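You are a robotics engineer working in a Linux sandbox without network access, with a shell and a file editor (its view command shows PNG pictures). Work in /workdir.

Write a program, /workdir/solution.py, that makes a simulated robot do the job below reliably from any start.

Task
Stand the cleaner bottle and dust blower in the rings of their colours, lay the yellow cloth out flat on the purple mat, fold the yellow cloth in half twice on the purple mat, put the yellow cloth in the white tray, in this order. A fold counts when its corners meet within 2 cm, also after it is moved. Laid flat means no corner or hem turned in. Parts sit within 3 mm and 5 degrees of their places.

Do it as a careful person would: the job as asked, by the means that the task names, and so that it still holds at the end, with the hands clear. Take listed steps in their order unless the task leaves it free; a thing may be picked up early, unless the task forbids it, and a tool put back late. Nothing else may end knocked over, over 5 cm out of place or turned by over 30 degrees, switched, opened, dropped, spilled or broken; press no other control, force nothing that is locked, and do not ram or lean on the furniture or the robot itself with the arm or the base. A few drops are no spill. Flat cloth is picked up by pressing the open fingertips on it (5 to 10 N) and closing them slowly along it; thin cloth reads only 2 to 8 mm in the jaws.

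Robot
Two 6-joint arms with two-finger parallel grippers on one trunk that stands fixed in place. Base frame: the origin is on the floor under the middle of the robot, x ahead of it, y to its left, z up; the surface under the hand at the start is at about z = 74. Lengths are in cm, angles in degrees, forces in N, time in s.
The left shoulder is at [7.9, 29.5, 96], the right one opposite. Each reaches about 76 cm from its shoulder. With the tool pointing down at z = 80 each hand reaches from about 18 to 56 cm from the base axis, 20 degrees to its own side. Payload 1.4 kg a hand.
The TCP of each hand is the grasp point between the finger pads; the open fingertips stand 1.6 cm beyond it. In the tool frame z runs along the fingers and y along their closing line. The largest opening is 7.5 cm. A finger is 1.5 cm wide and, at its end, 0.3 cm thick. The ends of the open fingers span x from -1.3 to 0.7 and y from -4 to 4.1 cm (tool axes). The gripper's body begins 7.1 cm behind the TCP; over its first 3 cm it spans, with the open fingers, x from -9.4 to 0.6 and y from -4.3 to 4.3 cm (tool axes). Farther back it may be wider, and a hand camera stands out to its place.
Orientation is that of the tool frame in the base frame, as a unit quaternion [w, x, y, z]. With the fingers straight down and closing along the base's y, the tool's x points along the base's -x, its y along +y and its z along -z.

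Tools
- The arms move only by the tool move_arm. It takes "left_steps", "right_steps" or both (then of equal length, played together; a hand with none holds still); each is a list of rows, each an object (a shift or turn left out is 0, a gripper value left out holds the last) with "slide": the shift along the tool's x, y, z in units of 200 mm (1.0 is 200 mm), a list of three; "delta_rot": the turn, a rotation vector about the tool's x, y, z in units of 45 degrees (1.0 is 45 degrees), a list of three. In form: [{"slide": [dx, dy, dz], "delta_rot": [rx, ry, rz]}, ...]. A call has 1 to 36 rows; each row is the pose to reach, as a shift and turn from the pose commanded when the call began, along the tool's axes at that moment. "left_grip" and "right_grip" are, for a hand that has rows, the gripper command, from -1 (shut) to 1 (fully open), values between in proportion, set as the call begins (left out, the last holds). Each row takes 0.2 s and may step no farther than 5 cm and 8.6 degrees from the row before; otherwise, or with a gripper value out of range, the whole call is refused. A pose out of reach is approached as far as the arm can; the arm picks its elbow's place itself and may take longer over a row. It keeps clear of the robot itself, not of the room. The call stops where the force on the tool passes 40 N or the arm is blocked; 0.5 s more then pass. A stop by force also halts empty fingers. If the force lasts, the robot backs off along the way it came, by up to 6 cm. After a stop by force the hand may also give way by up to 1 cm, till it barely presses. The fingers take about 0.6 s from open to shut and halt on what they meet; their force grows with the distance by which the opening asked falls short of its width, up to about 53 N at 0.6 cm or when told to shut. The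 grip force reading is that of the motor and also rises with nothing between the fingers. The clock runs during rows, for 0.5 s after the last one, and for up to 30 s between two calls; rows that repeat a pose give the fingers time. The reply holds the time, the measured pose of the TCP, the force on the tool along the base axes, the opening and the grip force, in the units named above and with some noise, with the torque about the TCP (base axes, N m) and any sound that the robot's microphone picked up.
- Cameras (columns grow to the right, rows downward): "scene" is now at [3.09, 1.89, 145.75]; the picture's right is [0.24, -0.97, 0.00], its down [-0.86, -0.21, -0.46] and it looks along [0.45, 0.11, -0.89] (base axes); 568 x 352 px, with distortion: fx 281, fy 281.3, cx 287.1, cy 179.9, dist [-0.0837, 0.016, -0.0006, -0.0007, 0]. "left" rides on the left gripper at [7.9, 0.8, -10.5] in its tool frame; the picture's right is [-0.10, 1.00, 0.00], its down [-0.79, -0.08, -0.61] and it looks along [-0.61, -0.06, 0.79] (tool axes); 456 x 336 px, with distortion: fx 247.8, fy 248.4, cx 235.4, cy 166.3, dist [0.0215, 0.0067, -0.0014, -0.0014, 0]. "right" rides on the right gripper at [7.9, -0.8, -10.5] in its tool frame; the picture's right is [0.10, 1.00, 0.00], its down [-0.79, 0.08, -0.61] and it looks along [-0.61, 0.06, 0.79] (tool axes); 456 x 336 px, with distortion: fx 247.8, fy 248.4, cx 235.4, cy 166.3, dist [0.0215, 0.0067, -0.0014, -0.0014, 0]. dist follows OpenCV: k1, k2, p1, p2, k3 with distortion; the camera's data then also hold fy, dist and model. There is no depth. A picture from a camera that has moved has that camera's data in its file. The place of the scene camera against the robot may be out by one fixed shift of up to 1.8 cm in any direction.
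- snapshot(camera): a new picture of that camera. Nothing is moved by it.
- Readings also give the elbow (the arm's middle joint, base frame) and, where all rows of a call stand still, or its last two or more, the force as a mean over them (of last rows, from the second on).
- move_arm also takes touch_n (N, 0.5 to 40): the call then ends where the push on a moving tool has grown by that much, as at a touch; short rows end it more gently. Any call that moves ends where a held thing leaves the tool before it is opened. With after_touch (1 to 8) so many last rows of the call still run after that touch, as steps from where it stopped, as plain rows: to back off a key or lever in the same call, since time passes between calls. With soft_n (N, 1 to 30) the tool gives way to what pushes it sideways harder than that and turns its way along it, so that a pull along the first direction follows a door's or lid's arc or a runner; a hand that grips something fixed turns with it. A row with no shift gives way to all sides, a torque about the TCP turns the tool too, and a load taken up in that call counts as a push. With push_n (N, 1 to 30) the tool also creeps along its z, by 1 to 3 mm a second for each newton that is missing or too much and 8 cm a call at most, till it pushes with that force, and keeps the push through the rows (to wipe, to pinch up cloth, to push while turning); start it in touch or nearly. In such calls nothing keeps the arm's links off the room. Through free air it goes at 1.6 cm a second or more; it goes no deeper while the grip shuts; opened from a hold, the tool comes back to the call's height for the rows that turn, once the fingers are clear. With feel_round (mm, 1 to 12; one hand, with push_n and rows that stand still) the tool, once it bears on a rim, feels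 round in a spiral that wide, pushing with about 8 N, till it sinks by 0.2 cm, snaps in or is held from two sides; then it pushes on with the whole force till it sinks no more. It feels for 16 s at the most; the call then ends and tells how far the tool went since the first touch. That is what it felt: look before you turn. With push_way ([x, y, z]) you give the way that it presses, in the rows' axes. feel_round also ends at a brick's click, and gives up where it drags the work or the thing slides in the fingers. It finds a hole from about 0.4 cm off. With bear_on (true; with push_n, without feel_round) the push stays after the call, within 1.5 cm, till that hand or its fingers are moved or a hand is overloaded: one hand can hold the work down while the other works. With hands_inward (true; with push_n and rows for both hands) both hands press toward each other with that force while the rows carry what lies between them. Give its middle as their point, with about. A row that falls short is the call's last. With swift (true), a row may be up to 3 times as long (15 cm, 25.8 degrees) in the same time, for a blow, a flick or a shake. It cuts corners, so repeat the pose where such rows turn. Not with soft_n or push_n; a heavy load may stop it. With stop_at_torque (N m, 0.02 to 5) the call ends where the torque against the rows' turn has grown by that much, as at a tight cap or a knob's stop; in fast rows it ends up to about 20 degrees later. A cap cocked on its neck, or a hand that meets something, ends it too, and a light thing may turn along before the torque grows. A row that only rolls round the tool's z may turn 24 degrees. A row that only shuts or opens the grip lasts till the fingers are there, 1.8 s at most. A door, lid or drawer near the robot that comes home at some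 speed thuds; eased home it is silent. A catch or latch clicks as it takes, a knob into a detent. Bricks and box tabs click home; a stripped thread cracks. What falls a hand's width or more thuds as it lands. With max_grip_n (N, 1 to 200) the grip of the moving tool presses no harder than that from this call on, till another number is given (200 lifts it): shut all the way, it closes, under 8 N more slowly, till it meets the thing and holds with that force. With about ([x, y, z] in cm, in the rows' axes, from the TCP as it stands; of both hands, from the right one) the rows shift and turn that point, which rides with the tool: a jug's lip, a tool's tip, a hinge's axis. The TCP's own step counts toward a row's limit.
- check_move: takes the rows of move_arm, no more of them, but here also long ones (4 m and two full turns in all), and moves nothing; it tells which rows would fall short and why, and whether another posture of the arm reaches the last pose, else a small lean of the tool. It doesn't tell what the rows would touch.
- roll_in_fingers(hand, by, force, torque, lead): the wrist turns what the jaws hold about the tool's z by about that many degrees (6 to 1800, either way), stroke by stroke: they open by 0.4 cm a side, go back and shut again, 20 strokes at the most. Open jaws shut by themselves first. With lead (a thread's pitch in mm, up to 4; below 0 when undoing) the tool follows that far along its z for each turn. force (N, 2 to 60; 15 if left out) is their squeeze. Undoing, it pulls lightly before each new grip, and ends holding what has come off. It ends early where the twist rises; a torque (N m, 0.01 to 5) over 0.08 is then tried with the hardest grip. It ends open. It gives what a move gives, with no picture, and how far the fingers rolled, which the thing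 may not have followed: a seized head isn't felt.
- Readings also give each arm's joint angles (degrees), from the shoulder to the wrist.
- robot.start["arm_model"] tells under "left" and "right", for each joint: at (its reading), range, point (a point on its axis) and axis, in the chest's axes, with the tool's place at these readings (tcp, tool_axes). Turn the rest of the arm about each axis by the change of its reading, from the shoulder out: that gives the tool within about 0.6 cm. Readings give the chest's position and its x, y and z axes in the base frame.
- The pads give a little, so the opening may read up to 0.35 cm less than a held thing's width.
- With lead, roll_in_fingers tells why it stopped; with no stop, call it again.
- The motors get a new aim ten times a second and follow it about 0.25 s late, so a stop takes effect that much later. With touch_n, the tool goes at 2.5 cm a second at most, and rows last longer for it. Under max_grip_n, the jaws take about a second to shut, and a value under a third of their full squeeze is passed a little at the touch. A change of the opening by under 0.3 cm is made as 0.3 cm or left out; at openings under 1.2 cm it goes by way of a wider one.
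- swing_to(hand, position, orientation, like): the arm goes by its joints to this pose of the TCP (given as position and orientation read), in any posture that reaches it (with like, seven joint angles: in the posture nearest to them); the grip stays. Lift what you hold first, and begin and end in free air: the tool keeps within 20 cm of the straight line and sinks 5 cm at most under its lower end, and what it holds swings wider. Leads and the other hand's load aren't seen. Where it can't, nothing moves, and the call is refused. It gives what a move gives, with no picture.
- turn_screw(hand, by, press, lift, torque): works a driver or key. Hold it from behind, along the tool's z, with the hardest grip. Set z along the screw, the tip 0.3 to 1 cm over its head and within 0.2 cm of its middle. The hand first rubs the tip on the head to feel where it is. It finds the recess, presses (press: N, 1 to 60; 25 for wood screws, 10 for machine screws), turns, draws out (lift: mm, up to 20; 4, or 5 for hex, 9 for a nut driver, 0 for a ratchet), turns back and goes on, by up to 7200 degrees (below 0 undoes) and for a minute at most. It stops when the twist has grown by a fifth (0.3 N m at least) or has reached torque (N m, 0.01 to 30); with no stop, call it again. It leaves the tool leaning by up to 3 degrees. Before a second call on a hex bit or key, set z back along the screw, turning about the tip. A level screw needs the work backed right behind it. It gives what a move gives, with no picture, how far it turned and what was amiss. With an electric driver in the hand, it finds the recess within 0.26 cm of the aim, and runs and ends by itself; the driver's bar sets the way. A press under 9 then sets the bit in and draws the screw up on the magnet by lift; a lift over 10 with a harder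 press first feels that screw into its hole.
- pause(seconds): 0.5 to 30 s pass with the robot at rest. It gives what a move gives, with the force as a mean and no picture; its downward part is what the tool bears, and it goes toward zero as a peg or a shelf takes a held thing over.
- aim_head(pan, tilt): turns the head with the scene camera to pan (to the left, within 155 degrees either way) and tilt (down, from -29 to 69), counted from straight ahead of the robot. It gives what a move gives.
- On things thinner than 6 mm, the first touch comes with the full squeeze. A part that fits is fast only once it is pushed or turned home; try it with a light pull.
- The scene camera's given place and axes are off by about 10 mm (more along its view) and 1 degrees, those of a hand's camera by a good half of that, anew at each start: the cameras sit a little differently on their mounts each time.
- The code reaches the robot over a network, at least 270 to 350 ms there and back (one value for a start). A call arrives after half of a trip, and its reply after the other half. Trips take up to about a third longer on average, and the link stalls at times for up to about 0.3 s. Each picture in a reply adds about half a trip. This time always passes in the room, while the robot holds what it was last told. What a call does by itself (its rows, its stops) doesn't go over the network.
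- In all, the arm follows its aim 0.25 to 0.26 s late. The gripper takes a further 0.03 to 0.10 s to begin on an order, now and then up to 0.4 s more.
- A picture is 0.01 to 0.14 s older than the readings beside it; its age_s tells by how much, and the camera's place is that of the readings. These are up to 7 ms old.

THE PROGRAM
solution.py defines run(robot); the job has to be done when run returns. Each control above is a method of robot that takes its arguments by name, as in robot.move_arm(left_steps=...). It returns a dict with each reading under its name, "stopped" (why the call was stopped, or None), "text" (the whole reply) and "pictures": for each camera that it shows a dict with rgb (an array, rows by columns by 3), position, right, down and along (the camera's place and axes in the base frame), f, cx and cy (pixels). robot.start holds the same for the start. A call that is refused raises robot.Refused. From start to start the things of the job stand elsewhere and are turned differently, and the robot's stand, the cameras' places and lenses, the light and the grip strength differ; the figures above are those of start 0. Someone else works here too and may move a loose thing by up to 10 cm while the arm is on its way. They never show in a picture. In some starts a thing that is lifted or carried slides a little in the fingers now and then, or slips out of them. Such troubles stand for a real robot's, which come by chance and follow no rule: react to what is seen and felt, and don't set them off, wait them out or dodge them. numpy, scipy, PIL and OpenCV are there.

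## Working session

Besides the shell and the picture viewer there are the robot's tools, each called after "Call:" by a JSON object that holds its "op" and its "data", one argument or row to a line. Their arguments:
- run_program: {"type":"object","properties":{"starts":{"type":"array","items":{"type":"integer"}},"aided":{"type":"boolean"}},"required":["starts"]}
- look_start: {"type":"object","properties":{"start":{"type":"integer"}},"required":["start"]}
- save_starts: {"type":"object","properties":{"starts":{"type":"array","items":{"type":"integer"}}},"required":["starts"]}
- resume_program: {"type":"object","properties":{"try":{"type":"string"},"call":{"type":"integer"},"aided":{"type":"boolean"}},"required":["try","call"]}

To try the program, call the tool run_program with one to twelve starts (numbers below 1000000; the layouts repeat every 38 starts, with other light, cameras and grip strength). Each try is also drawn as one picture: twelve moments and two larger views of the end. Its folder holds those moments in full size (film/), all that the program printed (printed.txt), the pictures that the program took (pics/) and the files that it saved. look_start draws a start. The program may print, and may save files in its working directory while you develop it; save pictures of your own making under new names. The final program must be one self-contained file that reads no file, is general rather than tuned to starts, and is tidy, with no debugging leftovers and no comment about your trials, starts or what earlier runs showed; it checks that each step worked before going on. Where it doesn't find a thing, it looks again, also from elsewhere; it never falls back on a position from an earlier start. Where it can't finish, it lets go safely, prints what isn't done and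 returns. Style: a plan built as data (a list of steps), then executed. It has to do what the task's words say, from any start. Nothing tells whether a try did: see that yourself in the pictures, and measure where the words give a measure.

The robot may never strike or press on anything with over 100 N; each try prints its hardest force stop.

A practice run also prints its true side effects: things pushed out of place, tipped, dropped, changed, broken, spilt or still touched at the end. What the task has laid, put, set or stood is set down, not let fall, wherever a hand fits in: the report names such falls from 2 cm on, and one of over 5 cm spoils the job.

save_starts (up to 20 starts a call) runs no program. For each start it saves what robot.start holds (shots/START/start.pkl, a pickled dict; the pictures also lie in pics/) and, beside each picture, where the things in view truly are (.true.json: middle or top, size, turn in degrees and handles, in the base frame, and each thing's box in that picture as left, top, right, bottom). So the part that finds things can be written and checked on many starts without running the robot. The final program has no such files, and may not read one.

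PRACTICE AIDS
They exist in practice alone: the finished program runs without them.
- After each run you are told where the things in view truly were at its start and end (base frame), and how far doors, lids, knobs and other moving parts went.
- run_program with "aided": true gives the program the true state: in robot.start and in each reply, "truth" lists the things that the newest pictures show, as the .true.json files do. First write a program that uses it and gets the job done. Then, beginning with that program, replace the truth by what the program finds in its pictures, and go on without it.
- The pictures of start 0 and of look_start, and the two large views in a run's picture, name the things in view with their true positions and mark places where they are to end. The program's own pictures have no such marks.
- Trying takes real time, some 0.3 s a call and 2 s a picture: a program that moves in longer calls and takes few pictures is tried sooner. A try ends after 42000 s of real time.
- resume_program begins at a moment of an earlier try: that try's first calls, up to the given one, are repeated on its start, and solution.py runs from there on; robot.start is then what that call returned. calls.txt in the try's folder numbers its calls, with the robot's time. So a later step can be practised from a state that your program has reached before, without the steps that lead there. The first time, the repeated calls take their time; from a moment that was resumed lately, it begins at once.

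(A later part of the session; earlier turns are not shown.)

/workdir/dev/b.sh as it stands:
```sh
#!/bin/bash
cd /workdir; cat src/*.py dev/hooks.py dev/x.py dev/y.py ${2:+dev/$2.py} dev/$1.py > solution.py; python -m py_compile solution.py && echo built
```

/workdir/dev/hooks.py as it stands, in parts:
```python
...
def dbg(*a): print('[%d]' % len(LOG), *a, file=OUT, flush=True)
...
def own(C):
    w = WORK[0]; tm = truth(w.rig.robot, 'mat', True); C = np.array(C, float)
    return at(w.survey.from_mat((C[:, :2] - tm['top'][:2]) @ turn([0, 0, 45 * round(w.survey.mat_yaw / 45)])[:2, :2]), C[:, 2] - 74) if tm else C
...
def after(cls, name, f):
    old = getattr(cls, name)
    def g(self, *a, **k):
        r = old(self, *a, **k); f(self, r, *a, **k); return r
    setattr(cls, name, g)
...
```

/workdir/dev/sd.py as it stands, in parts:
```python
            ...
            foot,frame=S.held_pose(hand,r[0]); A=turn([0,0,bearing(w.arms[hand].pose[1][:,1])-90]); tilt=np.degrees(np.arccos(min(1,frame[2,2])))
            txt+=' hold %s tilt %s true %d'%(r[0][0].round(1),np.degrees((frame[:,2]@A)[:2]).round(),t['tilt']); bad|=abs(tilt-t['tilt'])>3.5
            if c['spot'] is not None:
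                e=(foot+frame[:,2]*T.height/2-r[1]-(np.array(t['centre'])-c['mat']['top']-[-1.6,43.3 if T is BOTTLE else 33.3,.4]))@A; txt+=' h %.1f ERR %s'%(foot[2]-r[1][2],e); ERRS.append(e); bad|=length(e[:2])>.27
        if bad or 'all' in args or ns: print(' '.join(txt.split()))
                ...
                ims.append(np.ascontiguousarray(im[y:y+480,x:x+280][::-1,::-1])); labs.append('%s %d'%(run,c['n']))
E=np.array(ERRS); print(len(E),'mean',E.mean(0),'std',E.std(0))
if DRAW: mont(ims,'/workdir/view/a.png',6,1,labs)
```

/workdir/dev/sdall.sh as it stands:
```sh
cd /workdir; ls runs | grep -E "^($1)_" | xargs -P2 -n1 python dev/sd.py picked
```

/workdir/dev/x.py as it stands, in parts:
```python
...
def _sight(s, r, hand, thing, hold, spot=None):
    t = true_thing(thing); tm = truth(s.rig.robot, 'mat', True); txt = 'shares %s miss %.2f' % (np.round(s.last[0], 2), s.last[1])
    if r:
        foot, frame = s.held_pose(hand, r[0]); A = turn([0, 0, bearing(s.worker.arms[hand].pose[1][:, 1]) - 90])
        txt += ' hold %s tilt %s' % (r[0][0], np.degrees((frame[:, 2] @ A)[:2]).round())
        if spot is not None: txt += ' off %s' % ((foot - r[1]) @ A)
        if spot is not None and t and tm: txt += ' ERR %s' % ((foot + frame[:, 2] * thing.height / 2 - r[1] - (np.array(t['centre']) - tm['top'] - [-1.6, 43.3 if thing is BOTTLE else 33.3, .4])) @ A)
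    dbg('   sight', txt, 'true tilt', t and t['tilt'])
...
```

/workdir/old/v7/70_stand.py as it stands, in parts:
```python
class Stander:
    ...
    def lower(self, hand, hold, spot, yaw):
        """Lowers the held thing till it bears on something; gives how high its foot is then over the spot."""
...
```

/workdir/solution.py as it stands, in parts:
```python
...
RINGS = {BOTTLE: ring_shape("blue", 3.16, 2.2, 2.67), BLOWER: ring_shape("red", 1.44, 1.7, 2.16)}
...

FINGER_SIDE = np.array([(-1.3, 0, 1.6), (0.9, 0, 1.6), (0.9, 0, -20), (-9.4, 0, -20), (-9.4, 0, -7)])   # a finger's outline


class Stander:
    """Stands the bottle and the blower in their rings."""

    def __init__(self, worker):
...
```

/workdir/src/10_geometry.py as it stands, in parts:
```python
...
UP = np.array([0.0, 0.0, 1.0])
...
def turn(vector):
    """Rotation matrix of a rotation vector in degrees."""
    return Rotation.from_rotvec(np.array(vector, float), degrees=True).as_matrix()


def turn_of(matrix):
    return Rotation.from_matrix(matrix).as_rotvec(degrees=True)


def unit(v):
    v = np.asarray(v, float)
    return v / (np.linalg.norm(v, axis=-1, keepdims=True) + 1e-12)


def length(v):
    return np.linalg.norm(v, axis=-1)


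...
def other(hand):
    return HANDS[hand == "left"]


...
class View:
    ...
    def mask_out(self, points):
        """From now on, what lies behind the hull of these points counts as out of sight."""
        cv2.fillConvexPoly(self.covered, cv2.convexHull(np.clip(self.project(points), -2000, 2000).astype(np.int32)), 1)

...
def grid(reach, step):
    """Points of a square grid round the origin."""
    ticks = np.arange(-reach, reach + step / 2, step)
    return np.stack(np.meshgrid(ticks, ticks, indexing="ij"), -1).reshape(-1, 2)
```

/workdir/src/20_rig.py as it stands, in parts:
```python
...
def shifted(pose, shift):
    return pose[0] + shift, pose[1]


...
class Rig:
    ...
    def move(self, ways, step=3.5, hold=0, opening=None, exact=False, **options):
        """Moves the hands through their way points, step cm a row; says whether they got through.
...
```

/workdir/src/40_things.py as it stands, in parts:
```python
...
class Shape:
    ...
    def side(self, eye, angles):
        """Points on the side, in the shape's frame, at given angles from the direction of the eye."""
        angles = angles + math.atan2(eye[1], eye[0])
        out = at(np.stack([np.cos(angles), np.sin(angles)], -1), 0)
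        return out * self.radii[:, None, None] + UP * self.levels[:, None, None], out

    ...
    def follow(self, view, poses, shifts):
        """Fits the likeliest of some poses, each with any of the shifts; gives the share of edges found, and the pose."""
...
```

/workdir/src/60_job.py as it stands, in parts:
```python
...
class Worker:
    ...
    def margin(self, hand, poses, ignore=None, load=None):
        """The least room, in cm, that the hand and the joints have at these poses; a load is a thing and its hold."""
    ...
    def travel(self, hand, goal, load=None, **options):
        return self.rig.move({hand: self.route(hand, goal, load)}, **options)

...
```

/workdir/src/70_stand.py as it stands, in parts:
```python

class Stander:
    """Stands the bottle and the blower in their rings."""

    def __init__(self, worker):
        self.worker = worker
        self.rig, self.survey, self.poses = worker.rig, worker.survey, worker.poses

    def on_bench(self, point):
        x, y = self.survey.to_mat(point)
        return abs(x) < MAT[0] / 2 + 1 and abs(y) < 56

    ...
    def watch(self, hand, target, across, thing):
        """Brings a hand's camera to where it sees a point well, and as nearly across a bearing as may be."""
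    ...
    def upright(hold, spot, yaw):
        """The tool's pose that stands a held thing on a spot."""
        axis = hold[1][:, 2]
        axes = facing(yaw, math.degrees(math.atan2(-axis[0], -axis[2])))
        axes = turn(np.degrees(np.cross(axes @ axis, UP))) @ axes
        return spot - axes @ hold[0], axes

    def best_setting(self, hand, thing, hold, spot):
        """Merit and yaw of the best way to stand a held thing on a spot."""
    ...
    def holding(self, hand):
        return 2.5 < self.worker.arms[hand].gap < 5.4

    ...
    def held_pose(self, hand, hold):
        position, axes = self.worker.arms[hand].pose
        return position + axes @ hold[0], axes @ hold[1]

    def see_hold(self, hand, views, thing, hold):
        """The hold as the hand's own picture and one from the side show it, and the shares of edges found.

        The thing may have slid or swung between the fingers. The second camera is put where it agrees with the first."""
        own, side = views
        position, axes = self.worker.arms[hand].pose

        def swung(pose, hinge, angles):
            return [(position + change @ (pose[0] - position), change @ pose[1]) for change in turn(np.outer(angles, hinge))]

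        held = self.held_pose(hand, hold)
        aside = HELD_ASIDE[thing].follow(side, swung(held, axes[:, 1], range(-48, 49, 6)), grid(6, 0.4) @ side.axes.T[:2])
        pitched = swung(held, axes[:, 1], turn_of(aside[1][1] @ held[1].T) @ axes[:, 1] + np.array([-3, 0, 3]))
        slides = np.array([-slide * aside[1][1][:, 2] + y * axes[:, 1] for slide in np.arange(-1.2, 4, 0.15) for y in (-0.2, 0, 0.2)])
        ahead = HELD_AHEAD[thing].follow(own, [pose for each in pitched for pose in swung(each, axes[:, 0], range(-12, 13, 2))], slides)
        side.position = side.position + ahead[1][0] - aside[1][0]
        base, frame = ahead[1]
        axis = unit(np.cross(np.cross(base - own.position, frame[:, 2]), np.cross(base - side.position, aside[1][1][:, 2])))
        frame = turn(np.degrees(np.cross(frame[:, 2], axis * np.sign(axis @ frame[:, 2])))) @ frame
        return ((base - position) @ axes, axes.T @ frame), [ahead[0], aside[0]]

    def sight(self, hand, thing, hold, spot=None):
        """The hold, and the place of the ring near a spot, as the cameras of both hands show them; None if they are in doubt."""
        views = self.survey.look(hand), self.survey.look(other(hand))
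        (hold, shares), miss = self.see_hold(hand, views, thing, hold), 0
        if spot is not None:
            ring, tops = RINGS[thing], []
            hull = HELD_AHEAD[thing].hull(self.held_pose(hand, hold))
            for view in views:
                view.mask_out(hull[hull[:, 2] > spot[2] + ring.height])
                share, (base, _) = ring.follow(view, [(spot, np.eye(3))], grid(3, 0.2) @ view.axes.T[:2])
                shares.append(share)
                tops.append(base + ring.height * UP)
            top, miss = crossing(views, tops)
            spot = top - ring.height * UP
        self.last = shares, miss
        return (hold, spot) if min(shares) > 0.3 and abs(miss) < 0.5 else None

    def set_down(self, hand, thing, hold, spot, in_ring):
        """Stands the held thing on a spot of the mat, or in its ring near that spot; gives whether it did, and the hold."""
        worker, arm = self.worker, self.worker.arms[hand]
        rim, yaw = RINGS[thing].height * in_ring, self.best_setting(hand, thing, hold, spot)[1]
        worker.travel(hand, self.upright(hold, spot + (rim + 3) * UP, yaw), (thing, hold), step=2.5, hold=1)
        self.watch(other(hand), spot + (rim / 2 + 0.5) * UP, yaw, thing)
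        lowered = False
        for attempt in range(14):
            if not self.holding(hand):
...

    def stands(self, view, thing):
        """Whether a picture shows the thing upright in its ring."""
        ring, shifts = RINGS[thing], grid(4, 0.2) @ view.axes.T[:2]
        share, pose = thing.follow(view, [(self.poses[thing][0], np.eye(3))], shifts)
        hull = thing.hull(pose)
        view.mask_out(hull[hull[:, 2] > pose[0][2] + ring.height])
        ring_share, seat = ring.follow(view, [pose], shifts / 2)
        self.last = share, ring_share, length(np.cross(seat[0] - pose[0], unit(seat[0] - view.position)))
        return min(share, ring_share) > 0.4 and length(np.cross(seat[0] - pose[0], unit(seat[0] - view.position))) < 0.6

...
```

View /workdir/view/a.png

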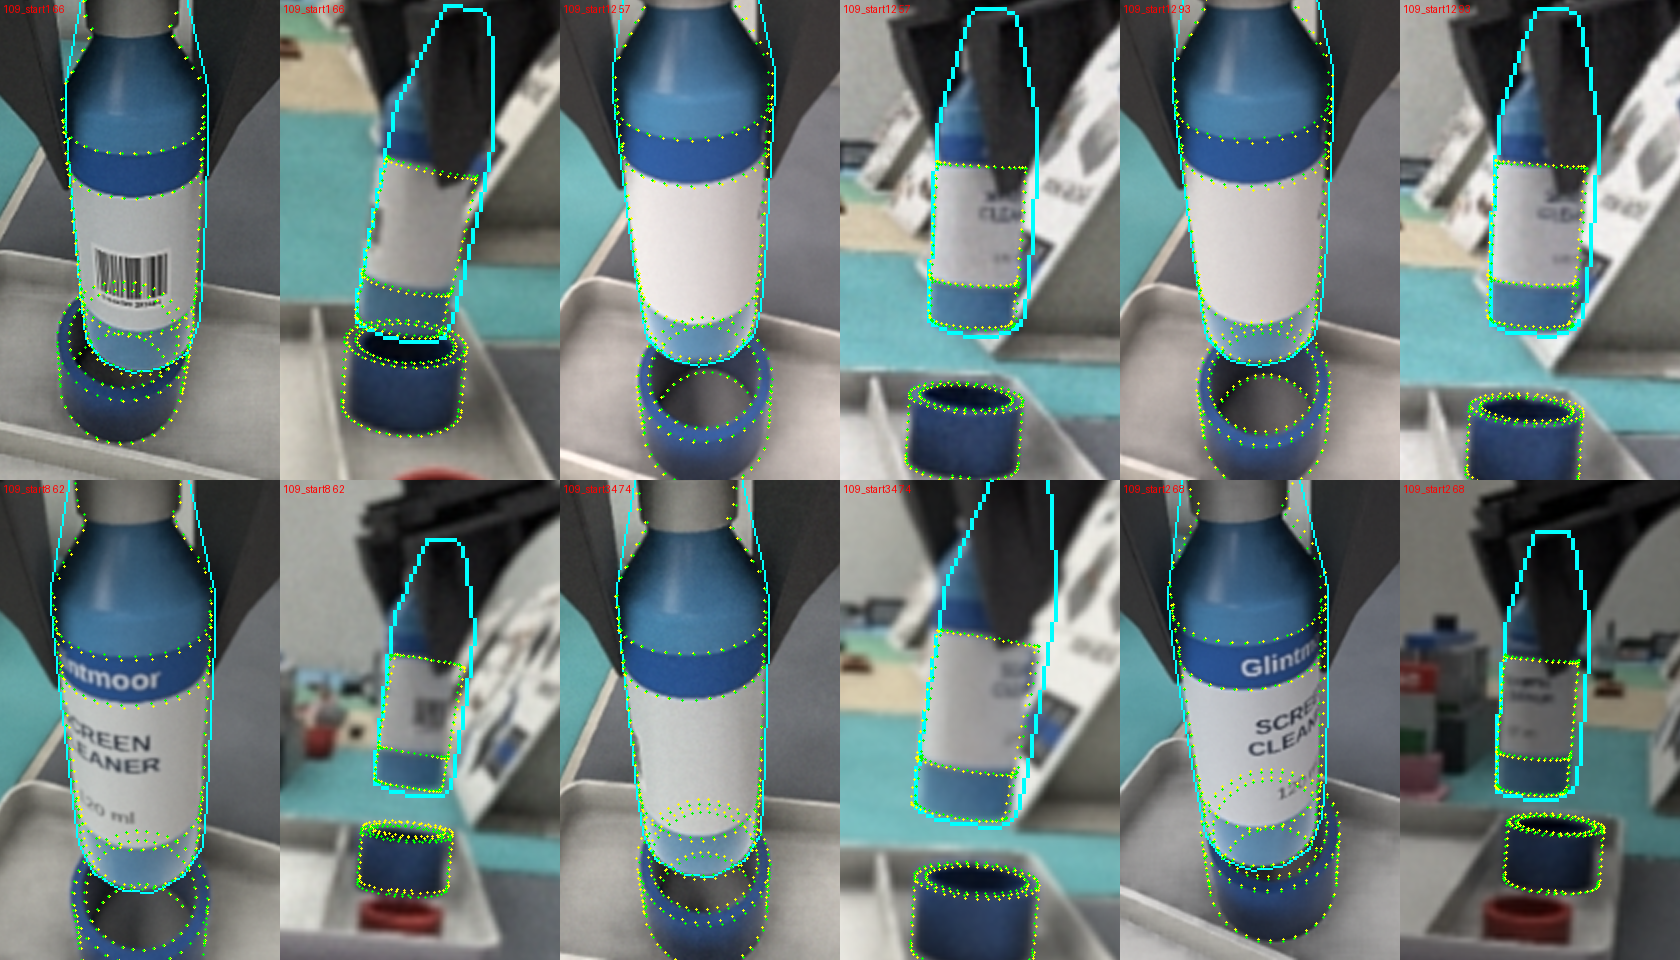

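```bash
cd /workdir && python - <<'EOF'
p='src/70_stand.py'; s=open(p).read()
a=s.index('        side.position = side.position + ahead[1][0] - aside[1][0]'); b=s.index('    def sight(self')
s=s[:a]+'''        base, frame = ahead[1]
        side.position = side.position + base - aside[1][0]
        side.mask_out(position + (FINGER_SIDE + [0, 2.5 * np.sign((side.position - position) @ axes[:, 1]), 0]) @ axes.T)
        first = aside
        aside = thing.follow(side, swung(ahead[1], axes[:, 1], [-3, 0, 3]), grid(0.6, 0.2) @ side.axes.T[:2])
        side.position = side.position + base - aside[1][0]
        axis = unit(np.cross(np.cross(base - own.position, frame[:, 2]), np.cross(base - side.position, aside[1][1][:, 2])))
        self.pitches = np.round([turn_of(f @ held[1].T) @ axes[:, 1] for f in (first[1][1], frame, aside[1][1])])
        frame = turn(np.degrees(np.cross(frame[:, 2], axis * np.sign(axis @ frame[:, 2])))) @ frame
        return ((base - position) @ axes, axes.T @ frame), [ahead[0], aside[0]]

'''+s[b:]
s=s.replace('''

class Stander:''','''

FINGER_SIDE = np.array([(-1.3, 0, 1.6), (0.9, 0, 1.6), (0.9, 0, -20), (-9.4, 0, -20), (-9.4, 0, -7)])   # a finger's outline


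class Stander:''',1)
open(p,'w').write(s)
p='dev/sd.py'; s=open(p).read()
s=s.replace("txt+=' hold %s","txt+=' P %s'%S.pitches+' hold %s")
s=s.replace("bad|=length(e[:2])>.27","bad|=length(e[:2])>.35")
s=s.replace("E=np.array(ERRS); print(len(E),'mean',E.mean(0),'std',E.std(0))","E=np.array(ERRS); print(run,len(E),'mean',E.mean(0),'std',E.std(0),'pitch mean',np.mean(PS,0),'std',np.std(PS,0))").replace("ERRS=[]","ERRS=[]; PS=[]").replace("ERRS.append(e);","ERRS.append(e); PS.append(S.pitches);")
open(p,'w').write(s)
EOF
export OMP_NUM_THREADS=1; time bash dev/sdall.sh 109
```

```text
109 1 75 tle sh [0.87 0.9 0.84 0.63] miss 0.10 P [3. 2. 4.] hold [ 3.1 -0. 7.4] tilt [2. 0.] true 1 h 3.6 ERR [ 0.37 -0.03 -0.33]
109 1 88 tle sh [0.86 0.91 0.84 0.61] miss 0.14 P [7. 2. 4.] hold [ 3.1 -0.1 7.4] tilt [2. 0.] true 1 h 3.9 ERR [ 0.38 -0.13 -0.32]
109_start1 16 mean [ 0.11 -0.02 -0.15] std [0.14 0.06 0.11] pitch mean [2.31 1.56 1.38] std [2.57 0.7  1.36]
109 12 66 tle sh [0.54 0.82 0.8 0.9 ] miss -0.19 P [-0. -2. -0.] hold [2.4 0.1 7.1] tilt [-1. -1.] true 2 h 7.1 ERR [-0.18 -0.33 -0.02]
109 12 75 tle sh [0.81 0.84 0.8 0.92] miss -0.32 P [-0. -1. -1.] hold [2.5 0. 7.2] tilt [-0. -0.] true 2 h 7.1 ERR [-0.26 -0.32 0.03]
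109 12 84 tle sh [0.8 0.84 0.83 0.88] miss -0.26 P [-0. -2. -1.] hold [2.4 0. 7.2] tilt [-1. -0.] true 2 h 7.2 ERR [-0.29 -0.32 0.08]
109 12 87 tle sh [0.74 0.81 0.78 0.87] miss -0.24 P [-1. -1. -1.] hold [2.5 0.1 7.2] tilt [-1. -0.] true 2 h 5.7 ERR [-0.29 -0.26 -0.1 ]
109 12 90 tle sh [0.81 0.84 0.78 0.89] miss -0.27 P [ 0. -1. -1.] hold [2.5 0. 7.2] tilt [-1. -0.] true 2 h 6.4 ERR [-0.3 -0.24 -0.02]
109 12 93 tle sh [0.79 0.87 0.86 0.87] miss -0.26 P [-0. -1. 0.] hold [2.4 0. 7.2] tilt [ 0. -0.] true 2 h 7.2 ERR [-0.25 -0.34 -0.05]
109 12 96 tle sh [0.81 0.84 0.77 0.9 ] miss -0.19 P [-0. -2. -1.] hold [2.4 0.1 7.2] tilt [-1. -0.] true 2 h 5.7 ERR [-0.3 -0.26 0.03]
109_start12 14 mean [-0.2  -0.27 -0.03] std [0.08 0.04 0.06] pitch mean [-0.29 -1.5  -0.5 ] std [0.45 0.5  0.5 ]
109_start21 14 mean [ 0.05 -0.07 -0.06] std [0.12 0.03 0.13] pitch mean [1.14 1.21 1.  ] std [1.96 0.41 1.  ]
109 2 68 tle sh [0.66 0.83 0.58 0.67] miss 0.15 P [-0. 1. -0.] hold [ 2.7 -0.1 7.4] tilt [0. 0.] true 1 h 5.3 ERR [-0.37 -0.09 0.09]
109_start2 14 mean [-0.2  -0.05  0.05] std [0.08 0.04 0.05] pitch mean [ 0.   -0.14  0.14] std [0.   1.06 0.35]
109 34 59 tle sh [0.85 0.61 0.74 0.84] miss -0.04 P [2. 2. 4.] hold [3.3 0. 7.7] tilt [ 4. -0.] true 1 h 4.5 ERR [ 0.39 -0.03 -0.11]
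109 34 77 tle sh [0.86 0.53 0.75 0.79] miss 0.22 P [1. 2. 5.] hold [3.3 0. 7.7] tilt [ 6. -1.] true 1 h 4.4 ERR [ 0.71 -0.06 -0.24]
109_start34 14 mean [ 0.1   0.01 -0.07] std [0.19 0.04 0.1 ] pitch mean [2.07 1.93 1.29] std [1.53 0.26 1.44]
109 8 71 tle sh [0.85 0.85 0.63 0.44] miss 0.47 P [-0. 1. 2.] hold [3.3 0.1 7.3] tilt [4. 5.] true 6 h 6.0 ERR [ 0.55 -0.03 -0.41]
109 8 83 tle sh [0.82 0.77 0.92 0.4 ] miss -0.03 P [1. 1. 1.] hold [3.4 0.1 7.3] tilt [1. 1.] true 1 h 6.5 ERR [ 0.41 0.01 -0.34]
109 8 89 tle sh [0.82 0.86 0.87 0.45] miss 0.21 P [1. 1. 1.] hold [3.4 0.1 7.2] tilt [1. 1.] true 1 h 5.6 ERR [ 0.37 0. -0.33]
109_start8 14 mean [ 0.21 -0.   -0.2 ] std [0.16 0.04 0.14] pitch mean [1.29 1.29 0.64] std [1.71 0.45 0.81]
real	0m38.572s
user	1m12.694s
sys	0m1.736s
```

```bash
cd /workdir && python - <<'EOF'
p='src/70_stand.py'; s=open(p).read()
a=s.index('FINGER_SIDE ='); b=s.index('class Stander'); s=s[:a]+s[b:]
a=s.index('        base, frame = ahead[1]\n'); b=s.index('    def sight(self')
s=s[:a]+'''        base, frame = ahead[1]
        side.position = side.position + base - aside[1][0]
        self.pitches = np.round([turn_of(f @ held[1].T) @ axes[:, 1] for f in (aside[1][1], frame)])
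        return ((base - position) @ axes, axes.T @ frame), [ahead[0], aside[0]]

'''+s[b:]
a=s.index('    def set_down(self'); b=s.index('    def stands(self')
s=s[:a]+'''    def lower(self, hand, hold, spot, yaw, rim):
        """Lowers the held thing till it bears on a spot or on a rim round it; gives how high its foot is then."""
        height = self.held_pose(hand, hold)[0][2] - spot[2]
        for touch in (5, 7, 8, 9):
            self.rig.move({hand: self.upright(hold, spot - 0.9 * UP, yaw)}, step=0.4, exact=touch == 5, touch_n=touch)
            before, height = height, self.held_pose(hand, hold)[0][2] - spot[2]
            if height < 0.3 or abs(height - rim) < 0.5 or (touch > 5 and before - height < 0.25) or not self.holding(hand):
                break
        return height

    def set_down(self, hand, thing, hold, spot, in_ring):
        """Stands the held thing on a spot of the mat, or in its ring near that spot; gives whether it did, and the hold."""
        worker, arm = self.worker, self.worker.arms[hand]
        rim, yaw = RINGS[thing].height * in_ring, self.best_setting(hand, thing, hold, spot)[1]
        worker.travel(hand, self.upright(hold, spot + (rim + 2.5) * UP, yaw), (thing, hold), step=2.5, hold=1)
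        self.watch(other(hand), spot + (rim / 2 + 0.5) * UP, yaw, thing)
        for attempt in range(12):
            if not self.holding(hand):
                break
            seen = self.sight(hand, thing, hold, spot if in_ring else None)
            if seen:
                hold, spot = seen[0], seen[1] if in_ring else spot
            if worker.margin(hand, [self.upright(hold, spot, yaw)], thing) < -0.7:
                break
            foot, frame = self.held_pose(hand, hold)
            height, off = foot[2] - spot[2], length(foot[:2] - spot[:2]) * in_ring
            if seen and off < 0.25 + 0.01 * attempt and length(frame[:2, 2]) < 0.06 and height < rim + 2.2:
                height = self.lower(hand, hold, spot, yaw, rim)
                if height < 0.7 and self.holding(hand):
                    self.poses[thing] = spot, np.eye(3)
                    return True, hold
            if height < rim + 0.6:
                self.rig.move({hand: shifted(arm.goal, (rim + 1.4 - height) * UP)}, step=1)
            hover = rim + (1.2 if seen else 1.5 + attempt % 3)
            self.rig.move({hand: self.upright(hold, spot + hover * UP, yaw)}, step=0.7, hold=1, exact=True)
        self.rig.move({hand: shifted(arm.goal, 3 * UP)}, step=1)
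        return False, hold

'''+s[b:]
open(p,'w').write(s)
p='dev/x.py'; s=open(p).read()
s=s.replace("txt = 'shares %s miss %.2f' % (np.round(s.last[0], 2), s.last[1])","txt = 'sh %s miss %.2f P %s' % (np.round(s.last[0], 2), s.last[1], s.pitches)").replace("(r[0][0], np.degrees","(r[0][0].round(1), np.degrees")
s+="after(Stander, 'lower', lambda s, r, *a: dbg('   lower %.2f' % r))\n"
open(p,'w').write(s)
EOF
dev/b.sh e80
```

```text
built
```

Call:
{"op": "run_program", "data": {
  "starts": [1,12,21,34,8,2],
  "aided": true
}}

```text
start 1: the program ran to its end; ended at 168 s after 91 calls; force stops 0; side effects: none; picture: runs/110_start1/film.png
truly, at the start (base frame, cm): blue screen cleaner bottle middle [46.8, 6.0, 81.2], turned 112.0 degrees; red dust blower middle [38.6, 17.0, 80.4], turned -73.0 degrees; yellow cloth middle [43.0, -30.8, 75.8], its own corners [[37.9, -27.2, 74.1], [36.4, -37.6, 74.4], [53.3, -30.5, 74.1], [43.7, -23.0, 74.1]], 26% lying open; purple mat top [49.6, -1.4, 74.0], turned -90.0 degrees; white tray top [31.8, 36.9, 74.4], turned -90.0 degrees; white tray middle [35.6, 36.9, 75.8], turned -90.0 degrees; red-taped hard disk middle [32.6, 64.8, 79.6], turned -90.0 degrees; disk holder middle [32.6, 64.8, 75.6], turned -90.0 degrees; hard disk middle [32.6, 78.2, 80.4], turned -90.0 degrees; blue hold-down bar middle [32.6, 84.8, 86.1], turned -90.0 degrees; disk dock middle [32.6, 84.8, 80.7], turned -90.0 degrees
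truly, at the end (base frame, cm): blue screen cleaner bottle middle [48.1, 42.0, 81.6], turned 148.0 degrees; red dust blower middle [48.1, 31.9, 80.8], turned -51.0 degrees; yellow cloth middle [43.0, -30.8, 75.8], its own corners [[37.9, -27.2, 74.1], [36.4, -37.6, 74.4], [53.3, -30.5, 74.1], [43.7, -23.0, 74.1]], 26% lying open; purple mat top [49.6, -1.4, 74.0], turned -90.0 degrees; white tray top [31.8, 36.9, 74.4], turned -90.0 degrees; white tray middle [35.6, 36.9, 75.8], turned -90.0 degrees; red-taped hard disk middle [32.6, 64.8, 79.6], turned -90.0 degrees; disk holder middle [32.6, 64.8, 75.6], turned -90.0 degrees

start 12: the program ran to its end; ended at 170 s after 95 calls; force stops 0; side effects: none; picture: runs/110_start12/film.png
truly, at the start (base frame, cm): blue screen cleaner bottle middle [56.1, 5.6, 81.2], turned -9.0 degrees; red dust blower middle [31.3, 10.8, 80.4], turned -28.0 degrees; yellow cloth middle [50.2, -32.2, 75.8], its own corners [[45.2, -29.0, 74.1], [43.9, -39.7, 74.2], [57.2, -31.7, 74.1], [50.3, -22.8, 74.2]], 27% lying open; purple mat top [54.6, 3.6, 74.0], turned -90.0 degrees; white tray top [36.8, 41.9, 74.4], turned -90.0 degrees; white tray middle [40.6, 41.9, 75.8], turned -90.0 degrees
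truly, at the end (base frame, cm): blue screen cleaner bottle middle [53.1, 46.8, 81.6], turned 38.0 degrees; red dust blower middle [53.0, 37.1, 80.8], turned 23.0 degrees; yellow cloth middle [50.2, -32.2, 75.8], its own corners [[45.2, -29.0, 74.1], [43.9, -39.7, 74.2], [57.2, -31.7, 74.1], [50.3, -22.8, 74.2]], 27% lying open; purple mat top [54.6, 3.6, 74.0], turned -90.0 degrees; white tray top [36.8, 41.9, 74.4], turned -90.0 degrees; white tray middle [40.6, 41.9, 75.8], turned -90.0 degrees; red-taped hard disk middle [37.6, 69.8, 79.6], turned -90.0 degrees; disk holder middle [37.6, 69.8, 75.6], turned -90.0 degrees

start 21: the program ran to its end; ended at 289 s after 166 calls; force stops 0; side effects: none; picture: runs/110_start21/film.png
truly, at the start (base frame, cm): blue screen cleaner bottle middle [41.0, 13.5, 81.2], turned -9.0 degrees; red dust blower middle [52.7, 16.5, 80.4], turned 133.0 degrees; yellow cloth middle [47.1, -31.4, 75.6], its own corners [[43.0, -27.0, 74.1], [39.8, -37.8, 74.1], [54.7, -30.5, 74.1], [50.8, -23.4, 74.2]], 24% lying open; purple mat top [59.6, 3.6, 74.0], turned -90.0 degrees; white tray top [41.8, 41.9, 74.4], turned -90.0 degrees; white tray middle [45.6, 41.9, 75.8], turned -90.0 degrees
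truly, at the end (base frame, cm): blue screen cleaner bottle middle [58.0, 46.8, 81.6], turned 32.0 degrees; red dust blower middle [58.1, 36.9, 80.8], turned 157.0 degrees; yellow cloth middle [47.1, -31.4, 75.6], its own corners [[43.0, -27.0, 74.1], [39.8, -37.8, 74.1], [54.7, -30.5, 74.1], [50.8, -23.4, 74.2]], 24% lying open; purple mat top [59.6, 3.6, 74.0], turned -90.0 degrees; white tray top [41.8, 41.9, 74.4], turned -90.0 degrees; white tray middle [45.6, 41.9, 75.8], turned -90.0 degrees; red-taped hard disk middle [42.6, 69.8, 79.6], turned -90.0 degrees; disk holder middle [42.6, 69.8, 75.6], turned -90.0 degrees

start 34: the program ran to its end; ended at 172 s after 91 calls; force stops 0; side effects: none; picture: runs/110_start34/film.png
truly, at the start (base frame, cm): blue screen cleaner bottle middle [40.5, 5.3, 81.2], turned 10.0 degrees; red dust blower middle [51.0, -4.6, 80.4], turned -152.0 degrees; yellow cloth middle [43.6, -36.0, 75.8], its own corners [[37.7, -33.3, 74.1], [38.3, -43.9, 74.2], [51.7, -34.0, 74.1], [43.3, -26.7, 74.1]], 27% lying open; purple mat top [54.6, -1.4, 74.0], turned -90.0 degrees; white tray top [36.8, 36.9, 74.4], turned -90.0 degrees; white tray middle [40.6, 36.9, 75.8], turned -90.0 degrees; red-taped hard disk middle [37.6, 64.8, 79.6], turned -90.0 degrees; disk holder middle [37.6, 64.8, 75.6], turned -90.0 degrees; hard disk middle [37.6, 78.2, 80.4], turned -90.0 degrees; blue hold-down bar middle [37.6, 84.8, 86.1], turned -90.0 degrees
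truly, at the end (base frame, cm): blue screen cleaner bottle middle [53.1, 42.0, 81.6], turned 60.0 degrees; red dust blower middle [53.0, 31.9, 80.8], turned -112.0 degrees; yellow cloth middle [43.6, -36.0, 75.8], its own corners [[37.7, -33.3, 74.1], [38.3, -43.9, 74.2], [51.7, -34.0, 74.1], [43.3, -26.7, 74.1]], 27% lying open; purple mat top [54.6, -1.4, 74.0], turned -90.0 degrees; white tray top [36.8, 36.9, 74.4], turned -90.0 degrees; white tray middle [40.6, 36.9, 75.8], turned -90.0 degrees; red-taped hard disk middle [37.6, 64.8, 79.6], turned -90.0 degrees; disk holder middle [37.6, 64.8, 75.6], turned -90.0 degrees

start 8: the program ran to its end; ended at 222 s after 143 calls; force stops 0; side effects: none; picture: runs/110_start8/film.png
truly, at the start (base frame, cm): blue screen cleaner bottle middle [37.3, 6.0, 81.2], turned -162.0 degrees; red dust blower middle [41.3, 19.5, 80.4], turned -7.0 degrees; yellow cloth middle [39.0, -26.7, 75.8], its own corners [[33.2, -24.3, 74.1], [33.0, -34.9, 74.1], [47.1, -24.6, 74.1], [37.1, -18.3, 74.4]], 30% lying open; purple mat top [54.6, 8.6, 74.0], turned -90.0 degrees; white tray top [36.8, 46.9, 74.4], turned -90.0 degrees; white tray middle [40.6, 46.9, 75.8], turned -90.0 degrees
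truly, at the end (base frame, cm): blue screen cleaner bottle middle [52.9, 51.8, 81.6], turned -101.0 degrees; red dust blower middle [52.9, 41.9, 80.8], turned 23.0 degrees; yellow cloth middle [39.0, -26.7, 75.8], its own corners [[33.2, -24.3, 74.1], [33.0, -34.9, 74.1], [47.1, -24.6, 74.1], [37.1, -18.3, 74.4]], 30% lying open; purple mat top [54.6, 8.6, 74.0], turned -90.0 degrees; white tray top [36.8, 46.9, 74.4], turned -90.0 degrees; white tray middle [40.6, 46.9, 75.8], turned -90.0 degrees; red-taped hard disk middle [37.6, 74.8, 79.6], turned -90.0 degrees

start 2: the program ran to its end; ended at 178 s after 96 calls; force stops 0; side effects: none; picture: runs/110_start2/film.png
truly, at the start (base frame, cm): blue screen cleaner bottle middle [45.7, 18.4, 81.2], turned -124.0 degrees; red dust blower middle [41.2, 10.5, 80.4], turned -105.0 degrees; yellow cloth middle [36.3, -31.6, 75.8], its own corners [[31.9, -27.4, 74.1], [27.0, -36.3, 75.2], [46.6, -33.2, 74.1], [37.3, -23.3, 74.1]], 25% lying open; purple mat top [49.6, 8.6, 74.0], turned -90.0 degrees; white tray top [31.8, 46.9, 74.4], turned -90.0 degrees; white tray middle [35.6, 46.9, 75.8], turned -90.0 degrees; red-taped hard disk middle [32.6, 74.8, 79.6], turned -90.0 degrees; disk holder middle [32.6, 74.8, 75.6], turned -90.0 degrees
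truly, at the end (base frame, cm): blue screen cleaner bottle middle [48.0, 51.9, 81.6], turned -21.0 degrees; red dust blower middle [48.0, 42.0, 80.8], turned -60.0 degrees; yellow cloth middle [36.3, -31.6, 75.8], its own corners [[31.9, -27.4, 74.1], [27.0, -36.3, 75.2], [46.6, -33.2, 74.1], [37.3, -23.3, 74.1]], 25% lying open; purple mat top [49.6, 8.6, 74.0], turned -90.0 degrees; white tray top [31.8, 46.9, 74.4], turned -90.0 degrees; white tray middle [35.6, 46.9, 75.8], turned -90.0 degrees; disk holder middle [32.6, 74.8, 75.6], turned -90.0 degrees
```

```bash
cd /workdir; for s in 1 12 21 34 8 2; do echo "=== $s"; grep -v "locate\|pick\|saved\|set_down ring True True" runs/110_start$s/dbg.txt | cut -c1-200 | sed 's/  */ /g'; done
```

```text
=== 1
[56] sight sh [0.87 0.75 0.82 0.75] miss -0.10 P [2. 2.] hold [ 3.2 -0. 7.6] tilt [ 2. -0.] off [-0.51 -0.36 5.33] ERR [ 0.05 -0.08 0.03] true tilt 1
[59] sight sh [0.89 0.81 0.85 0.8 ] miss 0.12 P [ 2. -0.] hold [ 3.2 -0.1 7.6] tilt [1. 0.] off [-0.09 -0.14 3.92] ERR [ 0.12 -0.05 -0.08] true tilt 0
[60] lower -0.12
[63] stands left True [0.7 0.76 0.17]
[64] stands right True [0.56 0.75 0.23]
[64] == stood cleaner bottle t=112
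[81] sight sh [0.58 0.95 0.94 0.65] miss -0.02 P [-0. 1.] hold [2.2 0.1 5.6] tilt [ 1. -1.] off [-0.04 -2.14 4. ] ERR [ 0.3 -0.04 -0.11] true tilt 1
[84] sight sh [0.59 0.85 0.91 0.78] miss -0.09 P [-2. 2.] hold [2.3 0. 5.6] tilt [ 2. -0.] off [-0.1 0.1 2.86] ERR [ 0.33 -0.01 -0.05] true tilt 2
[85] lower 0.03
[88] stands left True [0.84 0.81 0.14]
[89] stands right True [0.72 0.89 0.24]
[89] == stood dust blower t=159
[91] == END t=168
=== 12
[57] sight sh [0.8 0.8 0.76 0.9 ] miss -0.21 P [-1. -2.] hold [2.4 0.2 7.3] tilt [-1. -1.] off [-0.02 0.21 5.79] ERR [-0.2 -0.25 -0.11] true tilt 1
[60] sight sh [0.77 0.82 0.72 0.88] miss -0.13 P [5. 1.] hold [2.6 0.1 7.3] tilt [1. 0.] off [-0.03 -0.14 4.61] ERR [-0.25 -0.21 0.01] true tilt 3
[61] lower 0.03
[64] stands left True [0.6 0.68 0.2 ]
[65] stands right True [0.51 0.87 0.36]
[65] == stood cleaner bottle t=111
[82] sight sh [0.68 1. 0.93 0.81] miss 0.02 P [2. 3.] hold [2.1 0.9 5.4] tilt [ 4. -10.] off [-0.32 1.11 4.41] ERR [ 0.23 -0.33 -0.21] true tilt 10
[85] sight sh [0.65 0.95 0.9 0.85] miss 0.13 P [-0. -0.] hold [2.1 0.9 5.5] tilt [ 0. -1.] off [0.08 0.46 3.03] ERR [ 0.14 -0.34 0.13] true tilt 2
[88] sight sh [0.67 0.97 0.87 0.83] miss 0.02 P [-1. 2.] hold [2.2 0.9 5.5] tilt [ 2. -1.] off [-0.11 0.24 2.29] ERR [ 0.34 -0.26 -0.01] true tilt 2
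[89] lower 0.01
[92] stands left True [0.67 0.79 0.21]
[93] stands right True [0.7 0.83 0.09]
[93] == stood dust blower t=162
[95] == END t=170
=== 21
[56] sight sh [0.88 0.66 0.83 0.68] miss -0.16 P [5. 2.] hold [3.2 0. 7.5] tilt [ 2. -0.] off [ 0.05 -0.37 5.2 ] ERR [ 0.15 -0.03 -0.1 ] true tilt 1
[59] sight sh [0.62 0.71 0.73 0.61] miss -0.46 P [6. 2.] hold [3.6 0. 7.5] tilt [3. 0.] off [-0.58 0.03 3.61] ERR [ 0.22 -0.09 -0.5 ] true tilt 1
[63] sight sh [0.83 0.86 0.75 0.71] miss -0.06 P [-2. -2.] hold [3.2 0.1 7.5] tilt [-1. -0.] off [-0.35 0.12 4.63] ERR [ 0.07 -0.06 0.03] true tilt 2
[66] sight sh [0.86 0.78 0.87 0.73] miss -0.14 P [0. 0.] hold [3.2 0. 7.5] tilt [-0. -0.] off [0.4 0.14 4.86] ERR [ 0.09 -0.09 -0.04] true tilt 1
[69] sight sh [0.86 0.7 0.73 0.77] miss -0.12 P [-0. -0.] hold [3.2 0.1 7.5] tilt [ 1. -0.] off [-0.42 0.09 3.93] ERR [ 0.05 -0.05 0.03] true tilt 0
[72] sight sh [0.88 0.8 0.83 0.73] miss -0.21 P [-0. 0.] hold [3.2 0.1 7.5] tilt [ 0. -0.] off [0.34 0.05 4.8 ] ERR [ 0.12 -0.08 -0.1 ] true tilt 1
[75] sight sh [0.83 0.83 0.8 0.69] miss -0.25 P [-3. -0.] hold [3.2 0.1 7.5] tilt [ 1. -0.] off [-0.7 0.06 3.84] ERR [ 0.07 -0.04 -0.06] true tilt 1
[78] sight sh [0.84 0.79 0.83 0.58] miss -0.14 P [ 0. -0.] hold [3.2 0.1 7.6] tilt [0. 0.] off [ 0.4 -0.15 4.71] ERR [ 0.12 -0.05 -0.09] true tilt 1
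[81] sight sh [0.86 0.7 0.74 0.7 ] miss -0.35 P [-3. -0.] hold [3.2 0. 7.5] tilt [1. 0.] off [-0.41 -0.14 3.97] ERR [ 0.05 -0.03 -0.03] true tilt 1
[84] sight sh [0.87 0.81 0.79 0.54] miss -0.10 P [-1. -0.] hold [3.2 0.1 7.5] tilt [-0. 0.] off [ 0.33 -0.15 4.78] ERR [ 0.14 -0.09 -0.12] true tilt 1
[87] sight sh [0.88 0.68 0.72 0.76] miss -0.08 P [-1. 0.] hold [3.2 0. 7.5] tilt [1. 0.] off [-0.56 0.04 4.07] ERR [-0.03 0.01 0.07] true tilt 1
[90] sight sh [0.89 0.81 0.93 0.71] miss -0.06 P [-0. 0.] hold [3.2 0. 7.5] tilt [-0. 0.] off [0.43 0.02 4.81] ERR [ 0.07 -0.07 0.01] true tilt 1
[92] -- set_down ring True False
[97] sight sh [0.9 0.9] miss 0.00 P [-0. 0.] hold [ 3.2 -0.1 7.6] tilt [-0. 0.] true tilt 1
[100] sight sh [0.91 0.9 ] miss 0.00 P [-0. -0.] hold [ 3.1 -0. 7.6] tilt [ 0. -0.] true tilt 0
[102] lower -0.10
[102] -- set_down ring False True
[123] sight sh [0.82 0.8 0.83 0.38] miss -0.02 P [-2. 2.] hold [2.5 0.1 7.4] tilt [ 2. -0.] off [ 0.19 -0.13 4.9 ] ERR [ 0.26 -0.09 -0.4 ] true tilt 1
[125] lower -0.50
[128] stands left True [0.65 0.7 0.11]
[129] stands right True [0.58 0.7 0.06]
[129] == stood cleaner bottle t=220
[146] sight sh [0.37 0.98 0.91 0.83] miss 0.02 P [-1. -2.] hold [ 2. -0. 5.5] tilt [-2. 0.] off [ 0.61 -0.74 4.52] ERR [-0.06 0.02 0.12] true tilt 1
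[149] sight sh [0.55 0.87 0.89 0.8 ] miss 0.02 P [4. 3.] hold [2.1 0. 5.5] tilt [ 3. -1.] off [0.08 0.14 2.54] ERR [0.15 0.01 0.03] true tilt 0
[150] lower 1.04
[154] sight sh [0.68 0.9 0.95 0.77] miss 0.04 P [-1. 0.] hold [ 2. -0.1 5.5] tilt [0. 0.] off [-0.17 -0.02 2.56] ERR [ 0.18 -0.02 0.16] true tilt 2
[155] lower 1.32
[159] sight sh [0.7 0.92 0.93 0.78] miss -0.07 P [-1. 3.] hold [ 2.2 -0.1 5.6] tilt [3. 0.] off [-0.17 0.01 2.56] ERR [ 0.44 -0.12 -0.05] true tilt 2
[160] lower 0.00
[163] stands left True [0.8 0.94 0.09]
[164] stands right True [0.69 0.87 0.13]
[164] == stood dust blower t=280
[166] == END t=289
=== 34
[56] sight sh [0.82 0.84 0.79 0.81] miss -0.02 P [2. 2.] hold [ 3.3 -0. 7.4] tilt [ 3. -0.] off [-1.1 0.25 5.39] ERR [ 0.1 0. -0.02] true tilt 1
[59] sight sh [0.84 0.72 0.85 0.78] miss 0.05 P [1. 0.] hold [ 3.3 -0. 7.4] tilt [ 1. -0.] off [0.05 0.23 4.08] ERR [ 0.19 -0.01 -0.12] true tilt 1
[60] lower -0.15
[63] stands left True [0.71 0.57 0.18]
[64] stands right True [0.51 0.77 0.4 ]
[64] == stood cleaner bottle t=113
[81] sight sh [0.61 0.89 0.85 0.82] miss 0.20 P [0. 4.] hold [2.9 0. 5. ] tilt [ 4. -1.] off [-1.04 -0.07 3.74] ERR [ 0.62 0.01 -0.07] true tilt 1
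[84] sight sh [0.63 0.89 0.94 0.74] miss 0.09 P [-5. -1.] hold [ 2.6 -0. 5.2] tilt [-1. 0.] off [-0.01 -0.03 3.02] ERR [ 0.42 -0.04 0.21] true tilt 4
[85] lower 0.29
[88] stands left True [0.83 0.77 0.1 ]
[89] stands right True [0.67 0.88 0.15]
[89] == stood dust blower t=164
[91] == END t=172
=== 8
[56] sight sh [0.85 0.83 0.8 0.54] miss -0.05 P [-0. 2.] hold [3.4 0.1 7.3] tilt [ 2. -0.] off [0.49 0.32 4.66] ERR [ 0.32 0.04 -0.05] true tilt 1
[59] sight sh [0.86 0.72 0.57 0.59] miss -0.01 P [-1. -0.] hold [3.4 0.1 7.3] tilt [ 1. -0.] off [-0.95 0.15 4.25] ERR [-0.16 0.05 0.05] true tilt 0
[62] sight sh [0.89 0.85 0.81 0.4 ] miss 0.16 P [-1. -0.] hold [3.4 0.1 7.2] tilt [ 0. -0.] off [0.69 0.01 4.62] ERR [ 0.16 0.02 -0.08] true tilt 1
[65] sight sh [0.83 0.73 0.59 0.58] miss 0.25 P [1. 1.] hold [3.4 0.1 7.2] tilt [ 1. -0.] off [-0.29 -0.08 3.46] ERR [ 0.46 -0.02 -0.54] true tilt 0
[69] sight sh [0.84 0.76 0.59 0.36] miss -0.26 P [-4. -0.] hold [3.4 0.1 7.3] tilt [0. 0.] off [-0.39 -0.02 4.75] ERR [ 0.24 0.06 -0.25] true tilt 1
[72] sight sh [0.82 0.81 0.74 0.37] miss -0.16 P [-1. -0.] hold [3.4 0.1 7.3] tilt [0. 0.] off [ 0.21 -0.09 4.62] ERR [ 0.28 0.01 -0.28] true tilt 1
[73] lower -0.22
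[76] stands left True [0.64 0.64 0.07]
[77] stands right True [0.59 0.78 0.15]
[77] == stood cleaner bottle t=122
[94] sight sh [0.67 0.87 0.92 0.9 ] miss 0.02 P [0. 2.] hold [ 2.3 -0. 5.6] tilt [2. 1.] off [-0.58 0.06 3.66] ERR [ 0.28 -0.02 0.06] true tilt 1
[97] sight sh [0.75 0.84 0.91 0.83] miss -0.03 P [-1. 2.] hold [ 2.4 -0. 5.6] tilt [ 3. -0.] off [-0.02 0.26 2.64] ERR [0.46 0.01 0.03] true tilt 3
[100] sight sh [0.66 0.85 0.88 0.84] miss 0.01 P [-2. 1.] hold [2.4 0. 5.6] tilt [ 2. -0.] off [-0.32 0.29 2.35] ERR [0.5 0.01 0.05] true tilt 4
[103] sight sh [0.64 0.75 0.92 0.81] miss 0.10 P [-1. 1.] hold [2.5 0. 5.6] tilt [ 2. -0.] off [-0.12 0.1 2.67] ERR [ 0.58 -0.05 0.07] true tilt 6
[104] lower 1.28
[108] sight sh [0.74 0.87 0.92 0.81] miss -0.07 P [-6. -3.] hold [2.3 0. 5.7] tilt [-2. 1.] off [ 0.06 -0.33 2.68] ERR [0.42 0. 0.07] true tilt 7
[111] sight sh [0.66 0.93 0.91 0.88] miss 0.05 P [-5. -1.] hold [ 2.2 -0. 5.7] tilt [-2. 1.] off [ 0.26 -0.07 3.04] ERR [0.37 0.02 0.13] true tilt 6
[112] lower 1.27
[116] sight sh [0.67 0.8 0.9 0.81] miss -0.06 P [-1. 2.] hold [ 2.4 -0. 5.6] tilt [ 2. -0.] off [-0.11 0.12 2.61] ERR [0.54 0.01 0.01] true tilt 4
[117] lower 1.16
[121] sight sh [0.64 0.85 0.89 0.84] miss 0.02 P [-2. 1.] hold [ 2.4 -0. 5.6] tilt [ 1. -0.] off [-0.19 0.07 2.63] ERR [0.57 0.01 0.03] true tilt 6
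[122] lower 1.00
[126] sight sh [0.63 0.84 0.94 0.82] miss 0.10 P [-3. 0.] hold [ 2.4 -0. 5.6] tilt [1. 0.] off [-0.23 -0.07 2.85] ERR [ 0.57 -0.03 0.05] true tilt 7
[127] lower 1.14
[131] sight sh [0.71 0.84 0.93 0.87] miss 0.03 P [-7. -3.] hold [ 2.3 -0. 5.8] tilt [-3. 0.] off [ 0.23 -0.08 2.83] ERR [0.46 0.03 0.13] true tilt 8
[132] lower 1.75
[136] sight sh [0.65 0.89 0.88 0.83] miss 0.09 P [-5. -2.] hold [ 2.2 -0.1 5.7] tilt [-2. 0.] off [0.23 0.02 3.1 ] ERR [ 0.4 -0.05 0.09] true tilt 5
[137] lower 0.17
[140] stands left True [0.79 0.89 0.11]
[141] stands right True [0.77 0.95 0.14]
[141] == stood dust blower t=213
[143] == END t=222
=== 2
[56] sight sh [0.78 0.92 0.61 0.85] miss -0.02 P [-1. 1.] hold [ 2.8 -0.2 7.5] tilt [1. 0.] off [-1.24 0.26 5.52] ERR [-0.11 0.02 0.02] true tilt 1
[59] sight sh [0.83 0.83 0.76 0.82] miss 0.21 P [-0. 0.] hold [ 2.7 -0.2 7.6] tilt [1. 0.] off [0.12 0.13 4.28] ERR [ 0.05 0.03 -0.02] true tilt 0
[60] lower -0.05
[63] stands left True [0.67 0.71 0.05]
[64] stands right True [0.61 0.77 0.4 ]
[64] == stood cleaner bottle t=114
[81] sight sh [0.57 0.87 0.71 0.8 ] miss -0.07 P [-1. 0.] hold [ 2.4 -0.2 5.4] tilt [1. 0.] off [-1.12 0.1 3.97] ERR [-0. -0.02 -0.03] true tilt 0
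[84] sight sh [0.61 0.8 0.89 0.81] miss 0.03 P [-0. 1.] hold [ 2.4 -0.2 5.5] tilt [1. 0.] off [0.03 0.21 2.89] ERR [0.09 0.03 0.09] true tilt 1
[85] lower 1.23
[89] sight sh [0.58 0.79 0.89 0.75] miss -0.02 P [-5. 0.] hold [ 2.3 -0.2 5.6] tilt [ 1. -0.] off [-0.07 0.17 2.55] ERR [ 0.21 -0.01 0.04] true tilt 1
[90] lower 0.00
[93] stands left True [0.8 0.91 0.17]
[94] stands right True [0.7 0.88 0.16]
[94] == stood dust blower t=169
[96] == END t=178
```

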